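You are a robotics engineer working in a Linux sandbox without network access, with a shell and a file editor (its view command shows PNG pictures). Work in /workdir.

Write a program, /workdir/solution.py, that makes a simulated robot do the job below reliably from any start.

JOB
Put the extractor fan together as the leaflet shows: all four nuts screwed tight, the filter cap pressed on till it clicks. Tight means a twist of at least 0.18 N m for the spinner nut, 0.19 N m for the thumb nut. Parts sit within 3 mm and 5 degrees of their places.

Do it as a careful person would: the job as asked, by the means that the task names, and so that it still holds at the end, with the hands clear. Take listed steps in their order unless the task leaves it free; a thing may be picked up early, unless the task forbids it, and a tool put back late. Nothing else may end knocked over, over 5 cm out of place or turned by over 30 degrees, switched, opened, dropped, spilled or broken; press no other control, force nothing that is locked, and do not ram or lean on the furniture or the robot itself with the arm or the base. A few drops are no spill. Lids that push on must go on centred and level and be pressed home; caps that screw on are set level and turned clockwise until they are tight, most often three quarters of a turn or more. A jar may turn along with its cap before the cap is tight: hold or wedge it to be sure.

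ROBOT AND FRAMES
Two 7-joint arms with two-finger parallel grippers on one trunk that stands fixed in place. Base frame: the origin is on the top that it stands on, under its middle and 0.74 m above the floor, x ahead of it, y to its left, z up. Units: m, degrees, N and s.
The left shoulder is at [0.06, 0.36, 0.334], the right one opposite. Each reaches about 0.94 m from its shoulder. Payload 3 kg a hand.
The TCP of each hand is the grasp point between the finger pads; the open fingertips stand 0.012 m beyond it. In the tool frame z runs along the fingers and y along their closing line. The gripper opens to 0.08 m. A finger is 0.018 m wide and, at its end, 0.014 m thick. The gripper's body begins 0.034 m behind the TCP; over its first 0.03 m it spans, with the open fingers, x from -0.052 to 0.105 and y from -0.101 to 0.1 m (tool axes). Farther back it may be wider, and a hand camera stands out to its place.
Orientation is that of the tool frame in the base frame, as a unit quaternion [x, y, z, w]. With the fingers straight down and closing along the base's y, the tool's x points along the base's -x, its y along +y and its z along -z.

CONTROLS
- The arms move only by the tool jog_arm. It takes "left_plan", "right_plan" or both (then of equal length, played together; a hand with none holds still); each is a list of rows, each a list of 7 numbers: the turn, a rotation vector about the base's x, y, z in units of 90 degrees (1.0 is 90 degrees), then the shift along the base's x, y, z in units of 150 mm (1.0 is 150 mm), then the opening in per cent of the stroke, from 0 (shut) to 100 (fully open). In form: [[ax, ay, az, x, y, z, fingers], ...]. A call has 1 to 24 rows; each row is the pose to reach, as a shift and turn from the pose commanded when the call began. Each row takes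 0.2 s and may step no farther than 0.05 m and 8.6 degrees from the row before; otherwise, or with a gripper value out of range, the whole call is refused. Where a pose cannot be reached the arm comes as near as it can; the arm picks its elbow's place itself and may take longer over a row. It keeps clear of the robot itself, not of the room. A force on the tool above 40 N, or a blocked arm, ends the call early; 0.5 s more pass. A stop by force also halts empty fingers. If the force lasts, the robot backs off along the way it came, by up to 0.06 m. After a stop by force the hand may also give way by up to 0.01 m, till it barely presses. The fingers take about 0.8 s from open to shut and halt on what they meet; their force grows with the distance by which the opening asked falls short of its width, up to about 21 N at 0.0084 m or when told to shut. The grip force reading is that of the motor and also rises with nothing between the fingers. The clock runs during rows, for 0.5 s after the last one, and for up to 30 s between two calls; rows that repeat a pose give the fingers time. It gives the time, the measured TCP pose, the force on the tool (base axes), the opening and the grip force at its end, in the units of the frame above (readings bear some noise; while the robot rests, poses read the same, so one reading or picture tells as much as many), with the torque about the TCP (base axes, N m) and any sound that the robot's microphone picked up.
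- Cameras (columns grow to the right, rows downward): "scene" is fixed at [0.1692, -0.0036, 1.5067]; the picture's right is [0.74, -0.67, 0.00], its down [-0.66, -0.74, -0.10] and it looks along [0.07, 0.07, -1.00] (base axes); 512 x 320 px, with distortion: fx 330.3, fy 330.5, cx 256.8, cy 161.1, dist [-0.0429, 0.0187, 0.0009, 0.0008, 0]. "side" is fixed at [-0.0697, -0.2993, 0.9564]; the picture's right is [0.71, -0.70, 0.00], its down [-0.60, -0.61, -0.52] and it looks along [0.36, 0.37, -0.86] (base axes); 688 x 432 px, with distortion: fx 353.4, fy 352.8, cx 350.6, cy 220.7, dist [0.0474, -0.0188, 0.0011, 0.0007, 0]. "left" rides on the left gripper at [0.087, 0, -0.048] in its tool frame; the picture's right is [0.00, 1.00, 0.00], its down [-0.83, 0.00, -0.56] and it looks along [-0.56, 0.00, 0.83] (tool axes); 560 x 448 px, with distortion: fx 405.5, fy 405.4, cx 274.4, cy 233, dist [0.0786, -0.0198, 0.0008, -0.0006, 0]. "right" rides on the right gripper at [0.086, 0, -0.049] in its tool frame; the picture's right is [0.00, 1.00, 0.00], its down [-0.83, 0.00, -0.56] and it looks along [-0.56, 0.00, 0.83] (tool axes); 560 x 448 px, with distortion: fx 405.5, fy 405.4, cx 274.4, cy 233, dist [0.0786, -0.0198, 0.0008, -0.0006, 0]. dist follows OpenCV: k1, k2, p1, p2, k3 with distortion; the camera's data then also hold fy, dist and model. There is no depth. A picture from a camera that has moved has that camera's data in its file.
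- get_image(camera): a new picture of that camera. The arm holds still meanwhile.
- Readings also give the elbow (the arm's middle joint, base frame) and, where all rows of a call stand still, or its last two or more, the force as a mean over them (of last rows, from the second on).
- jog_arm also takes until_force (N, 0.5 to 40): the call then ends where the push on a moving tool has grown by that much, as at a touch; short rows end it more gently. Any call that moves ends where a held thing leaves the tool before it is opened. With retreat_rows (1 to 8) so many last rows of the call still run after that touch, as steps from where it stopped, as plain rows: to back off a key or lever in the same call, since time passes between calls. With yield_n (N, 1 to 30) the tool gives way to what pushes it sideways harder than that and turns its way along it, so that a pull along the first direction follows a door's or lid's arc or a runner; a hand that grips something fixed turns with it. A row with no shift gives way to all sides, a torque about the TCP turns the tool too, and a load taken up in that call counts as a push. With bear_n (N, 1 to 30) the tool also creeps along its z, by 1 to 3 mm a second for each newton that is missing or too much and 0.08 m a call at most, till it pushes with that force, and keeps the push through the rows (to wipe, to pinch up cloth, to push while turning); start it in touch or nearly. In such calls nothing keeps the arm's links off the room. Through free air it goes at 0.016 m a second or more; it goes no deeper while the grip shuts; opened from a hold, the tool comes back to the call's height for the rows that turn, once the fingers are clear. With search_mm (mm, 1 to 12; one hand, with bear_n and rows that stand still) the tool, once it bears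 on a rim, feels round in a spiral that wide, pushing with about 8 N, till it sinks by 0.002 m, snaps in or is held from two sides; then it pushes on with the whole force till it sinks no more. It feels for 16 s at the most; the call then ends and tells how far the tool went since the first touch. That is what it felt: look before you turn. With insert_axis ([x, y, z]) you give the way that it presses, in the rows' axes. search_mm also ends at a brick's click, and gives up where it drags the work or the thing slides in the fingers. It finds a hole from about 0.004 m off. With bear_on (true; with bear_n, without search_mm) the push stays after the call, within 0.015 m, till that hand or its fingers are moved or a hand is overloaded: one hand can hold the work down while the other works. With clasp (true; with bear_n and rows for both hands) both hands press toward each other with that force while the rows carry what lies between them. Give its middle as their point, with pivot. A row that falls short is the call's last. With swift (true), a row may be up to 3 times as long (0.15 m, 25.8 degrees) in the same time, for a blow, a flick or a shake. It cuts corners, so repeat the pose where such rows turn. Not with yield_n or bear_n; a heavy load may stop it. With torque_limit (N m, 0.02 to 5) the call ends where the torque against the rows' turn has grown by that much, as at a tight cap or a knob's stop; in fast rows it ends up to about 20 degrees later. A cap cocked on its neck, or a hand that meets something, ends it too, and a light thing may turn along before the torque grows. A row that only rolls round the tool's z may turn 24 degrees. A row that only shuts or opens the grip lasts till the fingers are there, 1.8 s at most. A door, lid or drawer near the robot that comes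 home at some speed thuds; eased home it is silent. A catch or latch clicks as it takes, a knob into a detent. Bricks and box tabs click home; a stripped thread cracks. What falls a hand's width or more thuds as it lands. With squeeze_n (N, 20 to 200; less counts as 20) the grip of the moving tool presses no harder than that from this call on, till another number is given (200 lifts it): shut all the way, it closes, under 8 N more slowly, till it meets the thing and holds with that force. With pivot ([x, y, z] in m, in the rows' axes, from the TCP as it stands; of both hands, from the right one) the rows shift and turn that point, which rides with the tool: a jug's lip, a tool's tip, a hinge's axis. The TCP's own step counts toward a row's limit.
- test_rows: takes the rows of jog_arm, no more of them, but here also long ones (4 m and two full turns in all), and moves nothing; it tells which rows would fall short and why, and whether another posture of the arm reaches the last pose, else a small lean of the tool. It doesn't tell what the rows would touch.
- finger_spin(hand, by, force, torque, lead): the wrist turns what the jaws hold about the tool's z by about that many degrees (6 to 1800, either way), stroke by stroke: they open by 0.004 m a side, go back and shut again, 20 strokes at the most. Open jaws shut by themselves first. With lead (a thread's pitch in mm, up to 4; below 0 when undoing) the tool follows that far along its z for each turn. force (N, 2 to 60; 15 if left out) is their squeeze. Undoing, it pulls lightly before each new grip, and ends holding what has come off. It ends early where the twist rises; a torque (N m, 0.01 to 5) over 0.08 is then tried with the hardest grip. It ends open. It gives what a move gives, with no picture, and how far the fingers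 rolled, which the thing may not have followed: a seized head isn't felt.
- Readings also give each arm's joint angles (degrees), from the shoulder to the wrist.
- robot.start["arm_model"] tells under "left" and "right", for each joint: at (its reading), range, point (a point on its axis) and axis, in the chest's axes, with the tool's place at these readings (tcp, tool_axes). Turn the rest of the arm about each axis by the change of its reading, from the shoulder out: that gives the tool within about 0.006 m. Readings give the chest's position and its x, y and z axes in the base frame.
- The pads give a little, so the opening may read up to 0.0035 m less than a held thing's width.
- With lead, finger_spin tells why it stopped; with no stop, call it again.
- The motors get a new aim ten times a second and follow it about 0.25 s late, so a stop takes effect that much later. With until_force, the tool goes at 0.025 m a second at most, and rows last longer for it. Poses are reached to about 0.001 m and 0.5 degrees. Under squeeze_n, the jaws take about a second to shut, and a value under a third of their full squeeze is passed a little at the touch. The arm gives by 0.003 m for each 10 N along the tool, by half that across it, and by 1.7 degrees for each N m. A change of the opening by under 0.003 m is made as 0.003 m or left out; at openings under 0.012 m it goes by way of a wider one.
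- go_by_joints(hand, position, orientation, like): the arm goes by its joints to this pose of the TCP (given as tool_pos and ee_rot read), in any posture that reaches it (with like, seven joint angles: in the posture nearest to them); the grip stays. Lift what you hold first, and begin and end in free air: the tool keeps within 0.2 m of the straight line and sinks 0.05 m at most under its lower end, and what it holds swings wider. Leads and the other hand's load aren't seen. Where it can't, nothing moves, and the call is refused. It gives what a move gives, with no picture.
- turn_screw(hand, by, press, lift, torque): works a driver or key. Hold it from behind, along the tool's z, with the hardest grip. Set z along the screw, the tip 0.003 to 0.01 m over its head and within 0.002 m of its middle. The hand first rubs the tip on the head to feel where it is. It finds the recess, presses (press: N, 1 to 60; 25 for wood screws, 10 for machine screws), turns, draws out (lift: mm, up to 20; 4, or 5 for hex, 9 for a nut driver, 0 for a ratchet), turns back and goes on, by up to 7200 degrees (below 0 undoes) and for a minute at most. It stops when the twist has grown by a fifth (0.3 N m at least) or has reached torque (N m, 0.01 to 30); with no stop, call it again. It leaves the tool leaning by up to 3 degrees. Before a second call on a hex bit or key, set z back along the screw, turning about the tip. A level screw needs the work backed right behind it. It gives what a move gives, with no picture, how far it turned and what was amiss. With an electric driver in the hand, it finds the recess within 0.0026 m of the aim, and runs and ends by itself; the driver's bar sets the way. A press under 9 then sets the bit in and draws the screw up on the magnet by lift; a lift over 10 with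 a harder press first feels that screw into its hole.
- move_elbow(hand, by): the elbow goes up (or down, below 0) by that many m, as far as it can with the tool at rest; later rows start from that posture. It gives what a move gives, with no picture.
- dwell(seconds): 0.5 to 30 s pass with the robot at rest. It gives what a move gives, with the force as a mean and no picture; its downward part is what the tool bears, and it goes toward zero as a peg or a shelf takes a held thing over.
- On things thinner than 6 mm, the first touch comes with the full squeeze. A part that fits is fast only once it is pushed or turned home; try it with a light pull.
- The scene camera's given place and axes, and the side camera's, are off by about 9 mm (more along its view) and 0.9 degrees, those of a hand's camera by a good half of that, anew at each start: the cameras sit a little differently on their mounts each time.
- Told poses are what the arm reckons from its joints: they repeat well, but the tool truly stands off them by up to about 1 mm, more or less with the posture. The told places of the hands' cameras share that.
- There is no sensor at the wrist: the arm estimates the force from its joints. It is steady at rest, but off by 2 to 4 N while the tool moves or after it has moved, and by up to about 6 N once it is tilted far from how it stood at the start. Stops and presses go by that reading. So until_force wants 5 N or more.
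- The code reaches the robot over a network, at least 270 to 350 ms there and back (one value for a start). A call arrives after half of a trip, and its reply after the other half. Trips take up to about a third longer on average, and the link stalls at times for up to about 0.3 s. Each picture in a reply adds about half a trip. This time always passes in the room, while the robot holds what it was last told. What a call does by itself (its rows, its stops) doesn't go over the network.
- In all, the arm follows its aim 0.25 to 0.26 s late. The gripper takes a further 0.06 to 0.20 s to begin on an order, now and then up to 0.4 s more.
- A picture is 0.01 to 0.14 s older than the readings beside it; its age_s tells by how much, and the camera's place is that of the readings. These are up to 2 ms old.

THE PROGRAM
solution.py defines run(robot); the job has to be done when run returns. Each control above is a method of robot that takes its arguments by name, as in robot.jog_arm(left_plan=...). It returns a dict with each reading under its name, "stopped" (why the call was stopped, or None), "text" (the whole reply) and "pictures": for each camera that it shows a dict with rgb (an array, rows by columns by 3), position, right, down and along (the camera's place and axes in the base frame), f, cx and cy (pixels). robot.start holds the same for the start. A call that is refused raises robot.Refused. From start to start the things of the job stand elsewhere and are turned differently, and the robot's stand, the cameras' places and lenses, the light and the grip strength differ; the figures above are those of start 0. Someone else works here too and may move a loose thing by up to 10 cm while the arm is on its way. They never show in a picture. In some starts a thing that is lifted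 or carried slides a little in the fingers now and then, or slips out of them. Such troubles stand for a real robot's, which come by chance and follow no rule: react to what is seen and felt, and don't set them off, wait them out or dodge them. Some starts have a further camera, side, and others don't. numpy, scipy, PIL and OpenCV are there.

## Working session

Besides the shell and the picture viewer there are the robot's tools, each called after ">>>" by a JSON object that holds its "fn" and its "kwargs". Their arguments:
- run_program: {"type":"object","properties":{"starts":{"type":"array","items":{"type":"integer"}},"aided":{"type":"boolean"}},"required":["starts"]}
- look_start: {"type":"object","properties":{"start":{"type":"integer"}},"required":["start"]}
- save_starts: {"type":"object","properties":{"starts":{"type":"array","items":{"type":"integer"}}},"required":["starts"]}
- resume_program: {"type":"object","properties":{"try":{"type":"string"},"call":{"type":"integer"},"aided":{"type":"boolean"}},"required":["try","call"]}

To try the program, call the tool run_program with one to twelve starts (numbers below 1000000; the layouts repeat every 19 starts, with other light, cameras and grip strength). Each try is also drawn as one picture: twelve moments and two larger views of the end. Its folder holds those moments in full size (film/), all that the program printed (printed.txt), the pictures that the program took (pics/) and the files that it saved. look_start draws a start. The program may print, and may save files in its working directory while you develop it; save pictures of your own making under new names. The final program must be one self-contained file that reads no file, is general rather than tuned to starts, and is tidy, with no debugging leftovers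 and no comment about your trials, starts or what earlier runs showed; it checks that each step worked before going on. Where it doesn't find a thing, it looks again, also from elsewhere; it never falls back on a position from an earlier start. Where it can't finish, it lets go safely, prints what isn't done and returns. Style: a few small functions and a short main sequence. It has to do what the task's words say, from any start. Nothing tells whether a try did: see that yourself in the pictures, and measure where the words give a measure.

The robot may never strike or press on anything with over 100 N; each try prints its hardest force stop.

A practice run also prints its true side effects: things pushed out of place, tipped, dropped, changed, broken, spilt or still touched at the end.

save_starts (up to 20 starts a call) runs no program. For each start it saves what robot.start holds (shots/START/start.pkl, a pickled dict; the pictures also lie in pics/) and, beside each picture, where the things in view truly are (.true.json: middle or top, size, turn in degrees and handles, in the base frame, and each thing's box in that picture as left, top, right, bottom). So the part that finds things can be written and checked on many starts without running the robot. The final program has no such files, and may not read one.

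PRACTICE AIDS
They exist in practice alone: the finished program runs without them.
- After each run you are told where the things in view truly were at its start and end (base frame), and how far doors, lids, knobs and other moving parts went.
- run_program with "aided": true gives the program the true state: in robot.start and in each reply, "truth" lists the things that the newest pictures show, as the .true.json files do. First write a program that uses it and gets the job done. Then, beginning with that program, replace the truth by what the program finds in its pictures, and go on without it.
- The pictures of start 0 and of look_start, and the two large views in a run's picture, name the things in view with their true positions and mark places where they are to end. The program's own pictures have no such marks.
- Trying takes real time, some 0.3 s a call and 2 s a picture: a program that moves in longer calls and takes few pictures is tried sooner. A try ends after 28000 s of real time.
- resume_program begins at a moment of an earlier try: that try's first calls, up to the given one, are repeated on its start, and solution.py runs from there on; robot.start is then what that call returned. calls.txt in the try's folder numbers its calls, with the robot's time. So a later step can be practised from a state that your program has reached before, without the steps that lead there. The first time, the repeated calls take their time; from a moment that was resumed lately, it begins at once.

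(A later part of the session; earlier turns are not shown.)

```bash
cd /workdir; ls; ls dev; wc -l src/*.py; cat src/a_head.py src/b_see.py
```

```text
dev
pics
runs
shots
solution.py
src
src_v19
start0
tmp
L.sh
base.py
base2.py
build.sh
e1.py
e10.py
e11.py
e12.py
e2.py
e3.py
e4.py
e5.py
e6.py
e7.py
e8.py
e9.py
geo.py
geo2.py
k.py
kin.py
lay.py
log.py
meas.py
mont.py
off.py
pr.sh
sum.sh
t1.py
t10.py
t11.py
t12.py
t13.py
t14.py
t15.py
t16.py
t17.py
t18.py
t19.py
t2.py
t3.py
t4.py
t5.py
t6.py
t7.py
t8.py
t9.py
x1.py
   50 src/a_head.py
  225 src/b_see.py
  115 src/c_find.py
   53 src/d_room.py
  167 src/e_arm.py
  319 src/f_job.py
  929 total
"""Puts the extractor fan together as its leaflet shows, with two arms and their hand cameras."""
from collections import namedtuple
from contextlib import suppress
from copy import deepcopy
from itertools import product

import cv2
import numpy as np
from scipy import ndimage
from scipy.optimize import least_squares
from scipy.spatial.transform import Rotation

# A part is a set of upright tubes: (distance from its axis, inner radius, outer radius, bottom, top, bevel).
# A tube off the axis stands there three times, 120 degrees apart. `edged` tubes have edges to measure
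# by and `bulk` tubes only take up room. `spokes` are (number, half width, from, to, top). The fingers
# take a part at height `grip`, `width` apart. It goes over a pin that ends at height `pin` and belongs
# at height `seat`. The parts are listed in the leaflet's order.
Kind = namedtuple("Kind", "count grip width pin seat edged bulk spokes", defaults=([], []))
Tube = namedtuple("Tube", "x y inner outer bottom top bevel", defaults=[0])
STUD_RING, THREAD = 0.088, 0.006
LEAD, TORQUE = 1.0, 0.22
KINDS = {
    "housing": Kind(1, .065, .006, 0, 0,
                    [(0, .078, .0978, 0, .046, .0012), (0, 0, .028, .002, .0286), (0, 0, .009, .030, .0355),
                     (0, 0, .003, .036, .073), (STUD_RING, 0, .003, .046, .082)], [], [(3, .006, .03, .074, .01)]),
    "impeller": Kind(1, .028, .040, .073, .036, [(0, .0034, .020, .0105, .026)], [(0, .021, .070, 0, .013)]),
    "spinner nut": Kind(1, .018, .027, .073, .062, [(0, 0, .0139, .0015, .019, .0043)]),
    "sleeve": Kind(3, .019, .017, .083, .046, [(0, .0033, .0089, .0018, .020)]),
    "grille": Kind(1, .024, .040, .083, .066,
                   [(0, .0742, .0802, 0, .0046), (0, 0, .0202, .004, .030, .0014), (STUD_RING, .0036, .0106, 0, .0041),
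                    (0, .0602, .0637, 0, .0044), (0, .0462, .0496, 0, .0044), (0, .0321, .0356, 0, .0044)],
                   [], [(6, .0021, .023, .072, .004)]),
    "thumb nut": Kind(3, .016, .025, .083, .071, [(0, .003, .0124, .006, .016)]),
    "filter": Kind(1, .021, .049, .096, .0705, [(0, .0661, .069, 0, .0078), (0, .0207, .025, .0072, .017)],
                   [(0, .025, .066, 0, .007)]),
    "cap": Kind(1, .015, .049, .096, .088, [(0, 0, .025, .0007, .0128)], [(0, 0, .012, .013, .017)]),
}

CELL = 0.002
TABLE = np.moveaxis(np.mgrid[0:0.74:CELL, -0.70:0.96:CELL], 0, -1).astype(np.float32)


class Mishap(Exception):
    """A step did not go as it should."""


def need(result, trouble):
    if not result:
        raise Mishap(trouble)
    return result


# ---------------------------------------------------------------- parts and pictures

def polar(radius, angle):
    return np.stack([radius * np.cos(angle), radius * np.sin(angle)], -1)


def lift(xy, z):
    xy = np.asarray(xy)
    return np.concatenate([xy[..., :2], np.broadcast_to(z, xy.shape[:-1])[..., None]], -1)


def spread(tubes):
    return [Tube(*polar(ring, angle), *rest) for ring, *rest in tubes
            for angle in np.radians([0, 120, 240] if ring else [0])]


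class Thing:
    """A part and its pose: x, y, z of the middle of its foot, tilt about x and y, turn about z."""

    def __init__(self, name, pose):
        self.name, self.kind = name, KINDS[name]
        self.pose = np.r_[pose, np.zeros(6 - len(pose))]
        self.edged, self.bulk, self.spokes = spread(self.kind.edged), spread(self.kind.bulk), list(self.kind.spokes)
        self.radius = max(np.hypot(tube.x, tube.y) + tube.outer for tube in self.tubes)
        self.keyed = bool(self.spokes)
        self.at_studs = self.keyed or self.kind.count == 3
        self.travel = self.kind.pin - self.kind.seat

    @property
    def tubes(self):
        return self.edged + self.bulk

    @property
    def xy(self):
        return self.pose[:2]

    @property
    def rotation(self):
        return Rotation.from_rotvec([*self.pose[3:5], 0]) * Rotation.from_rotvec([0, 0, self.pose[5]])

    def to_base(self, points):
        return self.rotation.apply(points) + self.pose[:3]

    def from_base(self, points):
        return self.rotation.inv().apply(points - self.pose[:3])

    def seat_for(self, name, place):
        """A part of that name as it belongs on this housing; `place` numbers the studs."""
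        kind = KINDS[name]
        spot = polar(STUD_RING if kind.count == 3 else 0, np.radians(120 * place))
        return Thing(name, [*self.to_base([*spot, kind.seat]), 0, 0, self.pose[5]])

    def take_in(self, part):
        """Makes the part a piece of this thing."""
        x, y, z = self.from_base(part.pose[:3])
        for own, added in ((self.edged, part.edged), (self.bulk, part.bulk)):
            own += [Tube(*np.add(tube, [x, y, 0, 0, z, z, 0])) for tube in added]
        self.spokes += [(*shape, top + z) for *shape, top in part.spokes]

    def edges(self, eye):
        """Points and tangents, in the part's frame, of its rims, its spokes and its outline seen from eye."""
        eye = self.from_base(eye)
        points, tangents = [], []
        for x, y, inner, outer, bottom, top, bevel in self.edged:
            step = np.linalg.norm(eye - [x, y, top]) / 120
            for radius, z in {(outer - bevel, top), (outer, top - bevel), (outer, bottom), (inner, top), (inner, bottom)}:
                angle = np.linspace(0, 2 * np.pi, min(int(2 * np.pi * radius / step), 150), endpoint=False)
                points.append(lift([x, y] + polar(radius, angle), z))
                tangents.append(lift(polar(1, angle + np.pi / 2), 0))
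            distance = np.hypot(eye[0] - x, eye[1] - y)
            if distance > outer:
                z = np.arange(bottom + step, top - bevel - step / 2, step / 2)
                for side in (-1, 1):
                    angle = np.arctan2(eye[1] - y, eye[0] - x) + side * np.arccos(outer / distance)
                    points.append(lift([x, y] + polar(outer, angle + 0 * z), z))
                    tangents.append(np.tile([0, 0, 1], (len(z), 1)))
        for number, half, start, end, top in self.spokes:
            for angle, side in product(np.linspace(0, 2 * np.pi, number, endpoint=False), (-half, half)):
                points.append(lift(polar(np.linspace(start, end, 16), angle) + polar(side, angle + np.pi / 2), top))
                tangents.append(lift(polar(np.ones(16), angle), 0))
        return np.vstack(points), np.vstack(tangents)

    def hides(self, points, eye):
        """Which of these points (base frame) lie behind this part."""
        points, eye = self.from_base(points), self.from_base(eye)
        hidden = np.zeros(len(points), bool)
        for x, y, inner, outer, bottom, top, bevel in self.tubes:
            heights = np.linspace(bottom, top, 2 + int(1.5 * (top - bottom) / (outer - inner)))[:, None]
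            share = (heights - points[:, 2]) / (eye[2] - points[:, 2])
            rho = np.linalg.norm(points[:, :2] + share[..., None] * (eye - points)[:, :2] - [x, y], axis=-1)
            within = (rho < outer - bevel * (heights == top) - 0.0002) & ((rho > inner + 0.0002) | (inner == 0))
            hidden |= (within & (share > 0.002)).any(0)
        return hidden


def axes_of(shot):
    return Rotation.from_matrix(np.transpose([shot["right"], shot["down"], shot["along"]]))


class Camera:
    """A hand camera: where the tool is in its frame, the error of its mount and its tint of the wooden top."""

    def __init__(self, shot, tcp, tool):
        self.tcp = axes_of(shot).inv().apply(tcp - shot["position"])
        self.tool = axes_of(shot).inv() * tool
        self.error = np.zeros(6)
        self.wood = 0.0


class View:
    """One picture of a hand camera."""

    def __init__(self, camera, shot, opening):
        self.camera, self.shot = camera, shot
        self.told = axes_of(shot)
        self.tcp = shot["position"] + self.told.apply(camera.tcp)
        self.tool = self.told * camera.tool
        rgb = np.asarray(shot["rgb"], np.float32)
        self.image = cv2.GaussianBlur(np.sqrt(rgb), (0, 0), 0.7)
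        logs = np.log(cv2.GaussianBlur(rgb, (0, 0), 1.0) + 8)
        self.tint, self.light = logs[..., 2] - logs[..., 0], logs.mean(-1)
        self.clear = np.zeros(rgb.shape[:2], np.uint8)
        self.clear[3:-3, 3:-3] = 1
        for side in (-1, 1):
            finger = [(x, side * (opening / 2 + y), z) for x in (-.012, .012)
                      for y, z in ((-.001, .014), (.017, .014), (-.001, -.02), (.035, -.02))]
            outline = cv2.convexHull(self.project(self.tcp + self.tool.apply(finger)).astype(np.int32))
            cv2.fillConvexPoly(self.clear, outline, 0)

    @property
    def eye(self):
        return self.shot["position"] + self.told.apply(self.camera.error[:3])

    def project(self, points):
        axes = (self.told * Rotation.from_rotvec(self.camera.error[3:])).as_matrix()
        local = (points - self.eye) @ axes
        x, y = np.moveaxis(np.clip(local[..., :2] / np.maximum(local[..., 2:], 1e-3), -1.3, 1.3), -1, 0)
        (k1, k2, p1, p2, _), r2, shot = self.shot["dist"], x * x + y * y, self.shot
        gain = 1 + k1 * r2 + k2 * r2 * r2
        return np.stack([(x * gain + 2 * p1 * x * y + p2 * (r2 + 2 * x * x)) * shot["f"] + shot["cx"],
                         (y * gain + 2 * p2 * x * y + p1 * (r2 + 2 * y * y)) * shot["fy"] + shot["cy"]], -1)

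    @staticmethod
    def sample(image, pixels):
        return cv2.remap(image, pixels.astype(np.float32), None, cv2.INTER_LINEAR, borderMode=cv2.BORDER_REPLICATE)

    def from_above(self, z):
        """Tint against the wood, brightness and visibility of the level at height z, cell by cell."""
        pixels = self.project(lift(TABLE, z))
        return (self.sample(self.tint, pixels) - self.camera.wood, self.sample(self.light, pixels),
                self.sample(self.clear, pixels).astype(np.float32))

    def match(self, thing, reach, blockers=()):
        """For the thing's visible edge points: the points, their normals in the picture, and the
        offset and strength of the edge that the picture shows within reach pixels."""
        local, tangents = thing.edges(self.eye)
        points = thing.to_base(local)
        pixels = self.project(points)
        along = self.project(thing.to_base(local + tangents * 1e-3)) - pixels
        keep = (self.sample(self.clear, pixels[None])[0] > 0) & (np.linalg.norm(along, axis=1) > 0.15)
        for other in (thing, *blockers):
            keep &= ~other.hides(points, self.eye)
        if not keep.any():
            return local[:0], pixels[:0], np.zeros(0), np.zeros(0)
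        along = along[keep] / np.linalg.norm(along[keep], axis=1, keepdims=True)
        normals, steps = along[:, ::-1] * [1, -1], np.arange(-reach - 1, reach + 1.1, 0.5)
        line = pixels[keep, None] + steps[:, None] * normals[:, None]
        profile = sum(self.sample(self.image, line + k * along[:, None]) for k in (-1.5, 0, 1.5)) / 3
        slope = np.linalg.norm(profile[:, 2:] - profile[:, :-2], axis=2)
        left, mid, right, steps = slope[:, :-2], slope[:, 1:-1], slope[:, 2:], steps[2:-2]
        score = np.sqrt(mid) * (mid >= left) * (mid > right) * np.exp(-(steps / reach) ** 2)
        best = np.arange(len(mid)), score.argmax(1)
        offset = steps[best[1]] + (left - right)[best] / 4 / np.minimum((left + right - 2 * mid)[best], -1e-6)
        strength = np.clip((mid[best] - 0.2) / 0.6, 0, 1) * (score[best] > 0)
        return local[keep], normals, np.clip(offset, -reach, reach), strength


def agreement(thing, views, blockers, reach):
    """For each visible point of the thing's outline, from 0 to 1, how well the pictures show it."""
    offset, strength = map(np.concatenate, zip(*(view.match(thing, reach, blockers)[2:] for view in views)))
    return strength * np.exp(-(offset / (0.7 * reach)) ** 2)


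def support(thing, views, blockers=()):
    """How much of the thing's outline the pictures show where its pose puts it, from 0 to 1."""
    scores = agreement(thing, views, blockers, 1.5)
    return scores.sum() / (len(scores) + 5)


def refine(thing, views, slack, blockers=(), reach=6):
    """Moves the thing's pose onto its edges in the pictures; slack is the play of each of its six numbers."""
    prior, slack = thing.pose.copy(), np.maximum(slack, 1e-7)
    for reach in (reach, reach, (reach + 1) // 2 + 0.5, 2, 1.5):
        pose, rows = thing.pose.copy(), []
        for view in views:
            local, normals, offset, strength = view.match(thing, reach, blockers)
            shifted = []
            for nudge in np.eye(7, 6, -1) * 1e-4:
                thing.pose = pose + nudge
                shifted.append((view.project(thing.to_base(local)) * normals).sum(1))
            thing.pose = pose
            rows.append(np.column_stack([*((s - shifted[0]) / 1e-4 for s in shifted[1:]), offset, strength]))
        rows, change = np.vstack(rows), np.zeros(6)
        slopes, offset, strength = rows[:, :6], rows[:, 6], rows[:, 7]
        for scale in (reach, reach / 2, reach / 3, reach / 4):
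            weighted = slopes.T * strength / (1 + ((offset - slopes @ change) / scale) ** 2)
            change = np.linalg.solve(weighted @ slopes + np.diag(slack ** -2.0),
                                     weighted @ offset + (prior - pose) / slack ** 2)
        thing.pose = pose + change
    return support(thing, views, blockers)


def stand(thing, views, blockers=(), turning=True):
    """Moves and turns an upright thing onto its edges in the pictures; gives its support there."""
    fit = refine(thing, views, [.003, .003, 0, 0, 0, 0], blockers)
    if thing.keyed and turning:
        changes, fits = np.arange(-60, 60, 2), []
        turns = thing.pose[5] + np.radians(changes)
        for thing.pose[5] in turns:
            fits.append((agreement(thing, views, blockers, 3) - 0.3).sum())
        thing.pose[5] = turns[np.argmax(fits + 5 * (changes == 0))]
        fit = refine(thing, views, [.003, .003, 0, 0, 0, .03], blockers)
    return fit
```

```bash
cd /workdir; cat src/c_find.py src/d_room.py src/e_arm.py
```

```text
# ---------------------------------------------------------------- finding parts

def band(image, inner, outer):
    """The mean of a table map over a ring round each cell."""
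    size = int(outer / CELL) + 2
    rho = np.hypot(*np.mgrid[-size:size + 1, -size:size + 1]) * CELL
    ring = np.clip(np.minimum(outer - rho, rho - inner + (inner == 0)) / CELL + 0.5, 0, 1)
    return cv2.filter2D(image, -1, (ring / ring.sum()).astype(np.float32))


def likeness(view, name):
    """A table map of how much each place looks like the middle of such a part."""
    _, _, outer, _, top, *_ = KINDS[name].edged[0]
    tint, light, clear = view.from_above(top * {"sleeve": 0.5, "spinner nut": 0.75}.get(name, 1))
    grey = np.clip(tint / 0.3 - 0.3, 0, 1)

    def mean(image, near, far):
        return band(image * clear, near, far) / np.maximum(band(clear, near, far), 0.01)

    if name == "impeller":
        blue = np.clip(tint / 0.3 - 2.7, 0, 1)
        tests = [mean(blue, 0, .02), (mean(blue, .055, .068) - mean(blue, .072, .085)) / 0.45,
                 0.6 + mean(light, .007, .012) - mean(light, 0, .003)]
    elif name == "housing":
        tests = [mean(grey, .080, .096) - 0.7 * mean(grey, .100, .112), 1]
    elif name == "grille":
        tests = [mean(grey, 0, .010), (mean(grey, .074, .079) - mean(grey, .082, .088)) / 0.65,
                 2 - 2 * np.abs(mean(grey, .03, .072) - 0.4) / 0.6]
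    elif name == "filter":
        tests = [mean(grey, .030, .068) - mean(grey, .071, .082), 2 - 2 * mean(grey, 0, .012)]
    else:
        face = mean(light, .005, outer - .002)
        hole, dark = face - mean(light, 0, .002), mean(light, outer + .008, outer + .016) - face
        tests = [mean(grey, outer / 2, outer - .001) - mean(grey, outer + .002, outer + .008)]
        tests += {"thumb nut": [hole / 0.3, 2 - dark / 0.6], "sleeve": [dark / 0.7],
                  "spinner nut": [1.6 - np.abs(hole) / 0.2, 3 - dark / 0.4],
                  "cap": [1.6 - np.abs(hole) / 0.2, 1.5 - dark / 0.3]}[name]
    seen = band(clear, 0, outer + .006) > (0.6 if outer > 0.05 else 0.9)
    return tests[0] * np.prod([np.clip(test, 0, 1) for test in tests[1:]], axis=0) * seen


def sightings(views, name):
    """Pairs of a score and a part of this kind that the pictures seem to show on the table, the best first."""
    maps = np.array([likeness(view, name) for view in views])
    best, found = maps.max(0), []
    peaks = np.argwhere((best > 0.4) & (best == ndimage.maximum_filter(best, 21)))
    for cell in sorted(map(tuple, peaks), key=lambda cell: -best[cell])[:10]:
        showing = [view for view, scores in zip(views, maps) if scores[cell] > 0.6 * best[cell]]
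        thing = Thing(name, TABLE[cell])
        found.append((best[cell] * stand(thing, showing), thing))
    return sorted(found, key=lambda pair: -pair[0])


def apart(thing, others):
    return all(np.linalg.norm(thing.xy - other.xy) > thing.radius + other.radius - 0.02 for other in others)


def identify(views, names, known=()):
    """The parts on the table, other than the known ones, that best fit the pictures: at most one for each name."""
    pairs = [pair for name in dict.fromkeys(names) for pair in sightings(views, name)]
    wanted, things = list(names), []
    for score, thing in sorted(pairs, key=lambda pair: -pair[0]):
        if score > 0.25 and thing.name in wanted and apart(thing, [*known, *things]):
            wanted.remove(thing.name)
            things.append(thing)
    return things


def locate(thing, view, others, blockers, turning=True):
    """Measures where the thing stands, even if it has been moved a little; tells whether it is in sight."""
    best = stand(thing, [view], blockers, turning)
    if best < 0.35:
        near = [thing.xy + polar(radius, angle) for radius, count in ((.004, 6), (.009, 12))
                for angle in np.arange(count) * 2 * np.pi / count]
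        for xy in [guess.xy for _, guess in sightings([view], thing.name)] + near:
            moved = deepcopy(thing)
            moved.pose[:2] = xy
            fit = stand(moved, [view], blockers, turning) if best < 0.45 and apart(moved, others) else 0
            if fit > best + 0.03:
                best, thing.pose = fit, moved.pose
    return best > 0.28


def rise_of(seat, fan, view):
    """How far above this seat the picture shows such a part on its pin; None if it shows none there."""
    guesses = [Thing(seat.name, seat.pose + [0, 0, rise, 0, 0, 0])
               for rise in np.arange(0, seat.travel, 0.003)]
    scores = [refine(guess, [view], [.0002, .0002, .003, 0, 0, .003], [fan], reach=4) for guess in guesses]
    enough = 0.42 if seat.name == "cap" else 0.2  # the filter's collar passes for the cap's lower edge
    return guesses[np.argmax(scores)].pose[2] - seat.pose[2] if max(scores) > enough else None


def calibrate(camera, views, marks):
    """Finds the error of the camera's mount with which its pictures agree about where the marks are."""
    names, places = [mark.name for mark in marks], np.array([mark.xy for mark in marks])
    for reach in (0.03, 0.004):
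        seen = []
        for view in views:
            for thing in identify([view], names):
                misses = np.linalg.norm(places - thing.xy, axis=1) + (np.array(names) != thing.name)
                if misses.min() < reach:
                    top = thing.edged[0].top
                    seen.append((view, misses.argmin(), top, view.project(lift(thing.xy, top))))
        if len(seen) < len(views):
            raise Mishap("too few parts in sight to calibrate a camera by")

        def misfit(guess):
            camera.error, spots = guess[:6], guess[6:].reshape(-1, 2)
            pixels = [view.project(lift(spots[k], top)) - pixel for view, k, top, pixel in seen]
            return np.r_[np.ravel(pixels), camera.error / 0.03, (spots - places).ravel() / 0.03]

        best = least_squares(misfit, np.r_[camera.error, places.ravel()], loss="soft_l1", f_scale=0.5, x_scale=1e-3).x
        camera.error, places = best[:6], best[6:].reshape(-1, 2)


# ---------------------------------------------------------------- the room

def disc(radius):
    size = round(radius / CELL)
    return (np.hypot(*np.mgrid[-size:size + 1, -size:size + 1]) <= size + 0.3).astype(np.uint8)


def distance_to(xy):
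    return np.linalg.norm(TABLE - xy, axis=2)


def cells_of(points):
    cells = np.rint((points[..., :2] - TABLE[0, 0]) / CELL).astype(int)
    return tuple(np.moveaxis(np.clip(cells, 0, np.subtract(TABLE.shape[:2], 1)), -1, 0))


def headroom(points, heights):
    return points[..., 2] - heights[cells_of(points)]


class Room:
    """How high all but the fan's parts may stand. What no picture shows as plain wood is taken: by a
    leaflet that slopes up at the far side, by a wall if it runs all along the top, or else by clutter."""

    def __init__(self, views, parts):
        known = np.any([distance_to(part.xy) < 1.15 * part.radius + 0.012 for part in parts], axis=0)
        free = known.copy()
        for view in views:
            tint, light, clear = view.from_above(0)
            edges = np.uint8((cv2.morphologyEx(light, cv2.MORPH_GRADIENT, disc(0.003)) > 0.23) & ~known)
            blobs = cv2.morphologyEx(cv2.morphologyEx(edges, cv2.MORPH_CLOSE, disc(0.014)), cv2.MORPH_OPEN, disc(0.008))
            free |= (np.abs(tint) < 0.3) & (blobs == 0) & (clear > 0.99)
        taken = cv2.morphologyEx(np.uint8(~free), cv2.MORPH_OPEN, disc(0.004))
        taken = cv2.morphologyEx(taken, cv2.MORPH_CLOSE, disc(0.02))
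        far, y = TABLE[..., 0] > 0.48, TABLE[0, :, 1]
        self.fixed = taken * np.where(far, np.minimum(1.4 * CELL * np.cumsum(taken * far, axis=0), 0.28), 0.11)
        self.wall = y[(taken.mean(0) > 0.9) & (y > 0.4)].min(initial=y[-1])

    def heights(self, things, margin, target=None):
        """A table map of the room's and the things' heights, grown sideways by margin.
        Of the target, which the fingers are to go round, only what stands off its axis counts."""
        heights = np.zeros(TABLE.shape[:2], np.float32)
        tubes = [(thing.to_base([tube.x, tube.y, tube.top]), tube.outer) for thing in things
                 for tube in thing.tubes if thing is not target or tube.x or tube.y]
        for middle, outer in sorted(tubes, key=lambda tube: tube[0][2]):
            cv2.circle(heights, cells_of(middle)[::-1], round(outer / CELL), middle[2], -1)
        return cv2.dilate(np.maximum(heights, self.fixed, dtype=np.float32), disc(margin))

    def space(self, things):
        """A table map of the distance to the nearest thing of any kind."""
        return ndimage.distance_transform_edt(self.heights(things, 0) == 0) * CELL


# ---------------------------------------------------------------- the arms

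def attitude(pose):
    """The tool's rotation: fingers down, the camera toward the pose's heading and raised by its pitch."""
    return Rotation.from_euler("ZXY", [pose[3], 180, pose[4]], degrees=True)


def raised(pose, by):
    return pose + [0, 0, by, 0, 0]


def opening_for(thing):
    return min(thing.kind.width + 0.018, 0.08)


def hand_points(opening):
    """Points on the outside of the fingers, the gripper's body, the camera and the wrist, in the tool's frame."""
    across = np.linspace(-.102, .102, 18)
    return np.array([(x, side * (opening / 2 + y), z) for side in (-1, 1) for x in (-.009, .009)
                     for y, z in ((.004, .012), (.014, .012), (.028, -.015))]
                    + [(x, y, -.034) for x in np.linspace(-.035, .035, 7) for y in across]
                    + [(x, y, -.06) for x in (-.052, .052) for y in across]
                    + [(x, y, -.034) for x in np.linspace(.047, .107, 6) for y in np.linspace(-.03, .03, 6)]
                    + [(*polar(.06, angle), z) for angle in np.arange(12) * np.pi / 6 for z in (-.12, -.2, -.3)])


class Arm:
    """One arm with its gripper and camera. A pose is x, y, z, heading and pitch."""

    def __init__(self, robot, side):
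        self.robot, self.side = robot, side
        sign = 1 if side == "left" else -1
        self.base = np.array([0.06, 0.36 * sign])
        self.mid_roll = -47 * sign
        self.heard_click = False
        self.read(robot.start)
        self.camera = Camera(robot.start["pictures"][side], self.pose[:3], self.rotation)
        self.asked = self.opening
        self.held = None

    def read(self, reply):
        self.reply = reply
        self.heard_click |= "snap" in reply.get("text", "")
        self.opening = reply[self.side + "_opening"]
        self.rotation = Rotation.from_quat(reply[self.side + "_ee_rot"])
        x, y, z = self.rotation.apply([1, 0, 0])
        self.pose = np.r_[reply[self.side + "_tool_pos"], np.degrees([np.arctan2(y, x), np.arcsin(z)])]

    def at(self, radius, azimuth, z, roll, pitch):
        """The pose at this distance and bearing from the arm's base. At roll 0 the camera looks outward."""
        return np.r_[self.base + polar(radius, np.radians(azimuth)), z, azimuth + 180 + roll, pitch]

    def bearings(self, pose):
        """The numbers with which `at` gives this pose."""
        x, y = pose[:2] - self.base
        azimuth = np.degrees(np.arctan2(y, x))
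        roll = (pose[3] - azimuth - self.mid_roll) % 360 - 180 + self.mid_roll
        return np.array([np.hypot(x, y), azimuth, pose[2], roll, pose[4]])

    def swung(self, pose, degrees):
        """The pose, swung round the arm's base to the right."""
        return self.at(*self.bearings(pose) - [0, degrees, 0, 0, 0])

    def zone(self, near, far):
        """A table map of the places that lie so far from the arm's base."""
        return np.abs(distance_to(self.base) - (near + far) / 2) < (far - near) / 2

    def path(self, stops, step=0.04, turn=8):
        """Poses at most one step apart that sweep round the base from the present pose to each stop in turn."""
        poses, start = [], self.bearings(self.pose)
        for end in map(self.bearings, stops):
            out, azimuth, up, roll, pitch = end - start
            length = np.linalg.norm([out, np.radians(azimuth) * max(start[0], end[0]), up])
            count = int(max(length / step, np.hypot(azimuth + roll, pitch) / turn)) + 1
            poses += poses[-1:] + [self.at(*point) for point in np.linspace(start, end, count + 1)[1:]]
            start = end
        return poses

    def rows(self, poses):
        return [np.r_[(attitude(pose) * self.rotation.inv()).as_rotvec() / (np.pi / 2),
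                      (pose[:3] - self.pose[:3]) / 0.15] for pose in poses]

    def plan_of(self, rows):
        return {self.side + "_plan": [[*map(float, row), min(float(self.asked) / 0.0008, 100)] for row in rows]}

    def jog(self, rows, **options):
        self.read(self.robot.jog_arm(**self.plan_of(rows), **options))
        if self.held and self.opening < self.held.kind.width / 2:
            lost, self.held = self.held, None
            raise Mishap(f"the {lost.name} slipped out of the fingers")

    def reaches(self, stops):
        rows = self.rows(self.path(stops, step=0.15, turn=30))
        return "every row is in reach" in self.robot.test_rows(**self.plan_of(rows[-24:]))["text"]

    def go(self, *stops, step=0.04):
        """Moves through free air."""
        poses = self.path(stops, step)
        for chunk in (poses[first:first + 24] for first in range(0, len(poses), 24)):
            self.jog(self.rows(chunk))
            if self.reply["stopped"] or np.linalg.norm(self.pose[:3] - chunk[-1][:3]) > 0.008:
                raise Mishap(f"the {self.side} arm did not get through: {self.reply['stopped']}")

    def straighten(self):
        """Brings an elbow that has drifted to one side back over the line from the base to the hand."""
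        joints = self.reply[self.side + "_joint angles"]
        if abs(joints[2]) > 25:
            _, azimuth, _, roll, _ = self.bearings(self.pose) * -np.sign(self.base[1])
            self.read(self.robot.go_by_joints(hand=self.side, position=self.pose[:3].tolist(),
                                              orientation=self.rotation.as_quat().tolist(),
                                              like=[azimuth, 10, 0, joints[3], 0, joints[5], -roll]))

    def lower(self, pose):
        """Goes slowly down toward the pose; tells whether something stopped the hand."""
        above = raised(pose, self.pose[2] - pose[2] - 0.002)
        self.jog(self.rows(self.path([above, pose], step=0.005)), until_force=8)
        return bool(self.reply["stopped"])

    def bear(self, force, **options):
        self.jog(np.zeros((2 if options else 10, 6)), bear_n=force, **options)

    def grip(self, opening):
        self.asked = opening
        self.jog(np.zeros((1, 6)))

    def spin(self, degrees):
        """Screws down the nut between the fingers by so much at most; tells why it stopped."""
        self.read(self.robot.finger_spin(hand=self.side, by=degrees, lead=LEAD, torque=TORQUE))
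        return self.reply["stopped"] or ""

    def let_go(self, thing):
        self.held = None
        self.grip(opening_for(thing))
        self.go(raised(self.pose, 0.07))
        self.straighten()

    def look(self):
        return View(self.camera, self.robot.get_image(camera=self.side)["pictures"][self.side], self.opening)

    def hold(self, thing):
        """Notes how the thing lies in the hand; the fingers have pushed it to the middle between them."""
        self.held = thing
        self.offset = self.rotation.inv().apply(thing.pose[:3] - self.pose[:3]) * [1, 0, 1]
        self.twist = np.degrees(thing.pose[5]) - self.pose[3]

    def carried(self, pose):
        """The held thing as it stands with the hand in this pose."""
        foot = pose[:3] + attitude(pose).apply(self.offset)
        return Thing(self.held.name, [*foot, 0, 0, np.radians(pose[3] + self.twist)])

    def aim(self, thing, pose):
        """The pose, turned about like the given one, in which the held thing stands where this one does."""
        pose = pose.copy()
        if thing.keyed and thing.pose[2] > 0:
            pose[3] += (np.degrees(thing.pose[5]) - self.twist - pose[3] + 60) % 120 - 60
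        pose[:3] = thing.pose[:3] - attitude(pose).apply(self.offset)
        return pose

    def outline(self, pose):
        """Points on the outside of the hand and of what it holds."""
        points = pose[:3] + attitude(pose).apply(hand_points(max(self.asked, self.opening)))
        if self.held:
            rings = polar(np.linspace(0, self.held.radius, 9)[:, None], np.arange(48) * np.pi / 24).reshape(-1, 2)
            points = np.vstack([points, self.carried(pose).to_base(lift(rings, 0))])
        return points
```

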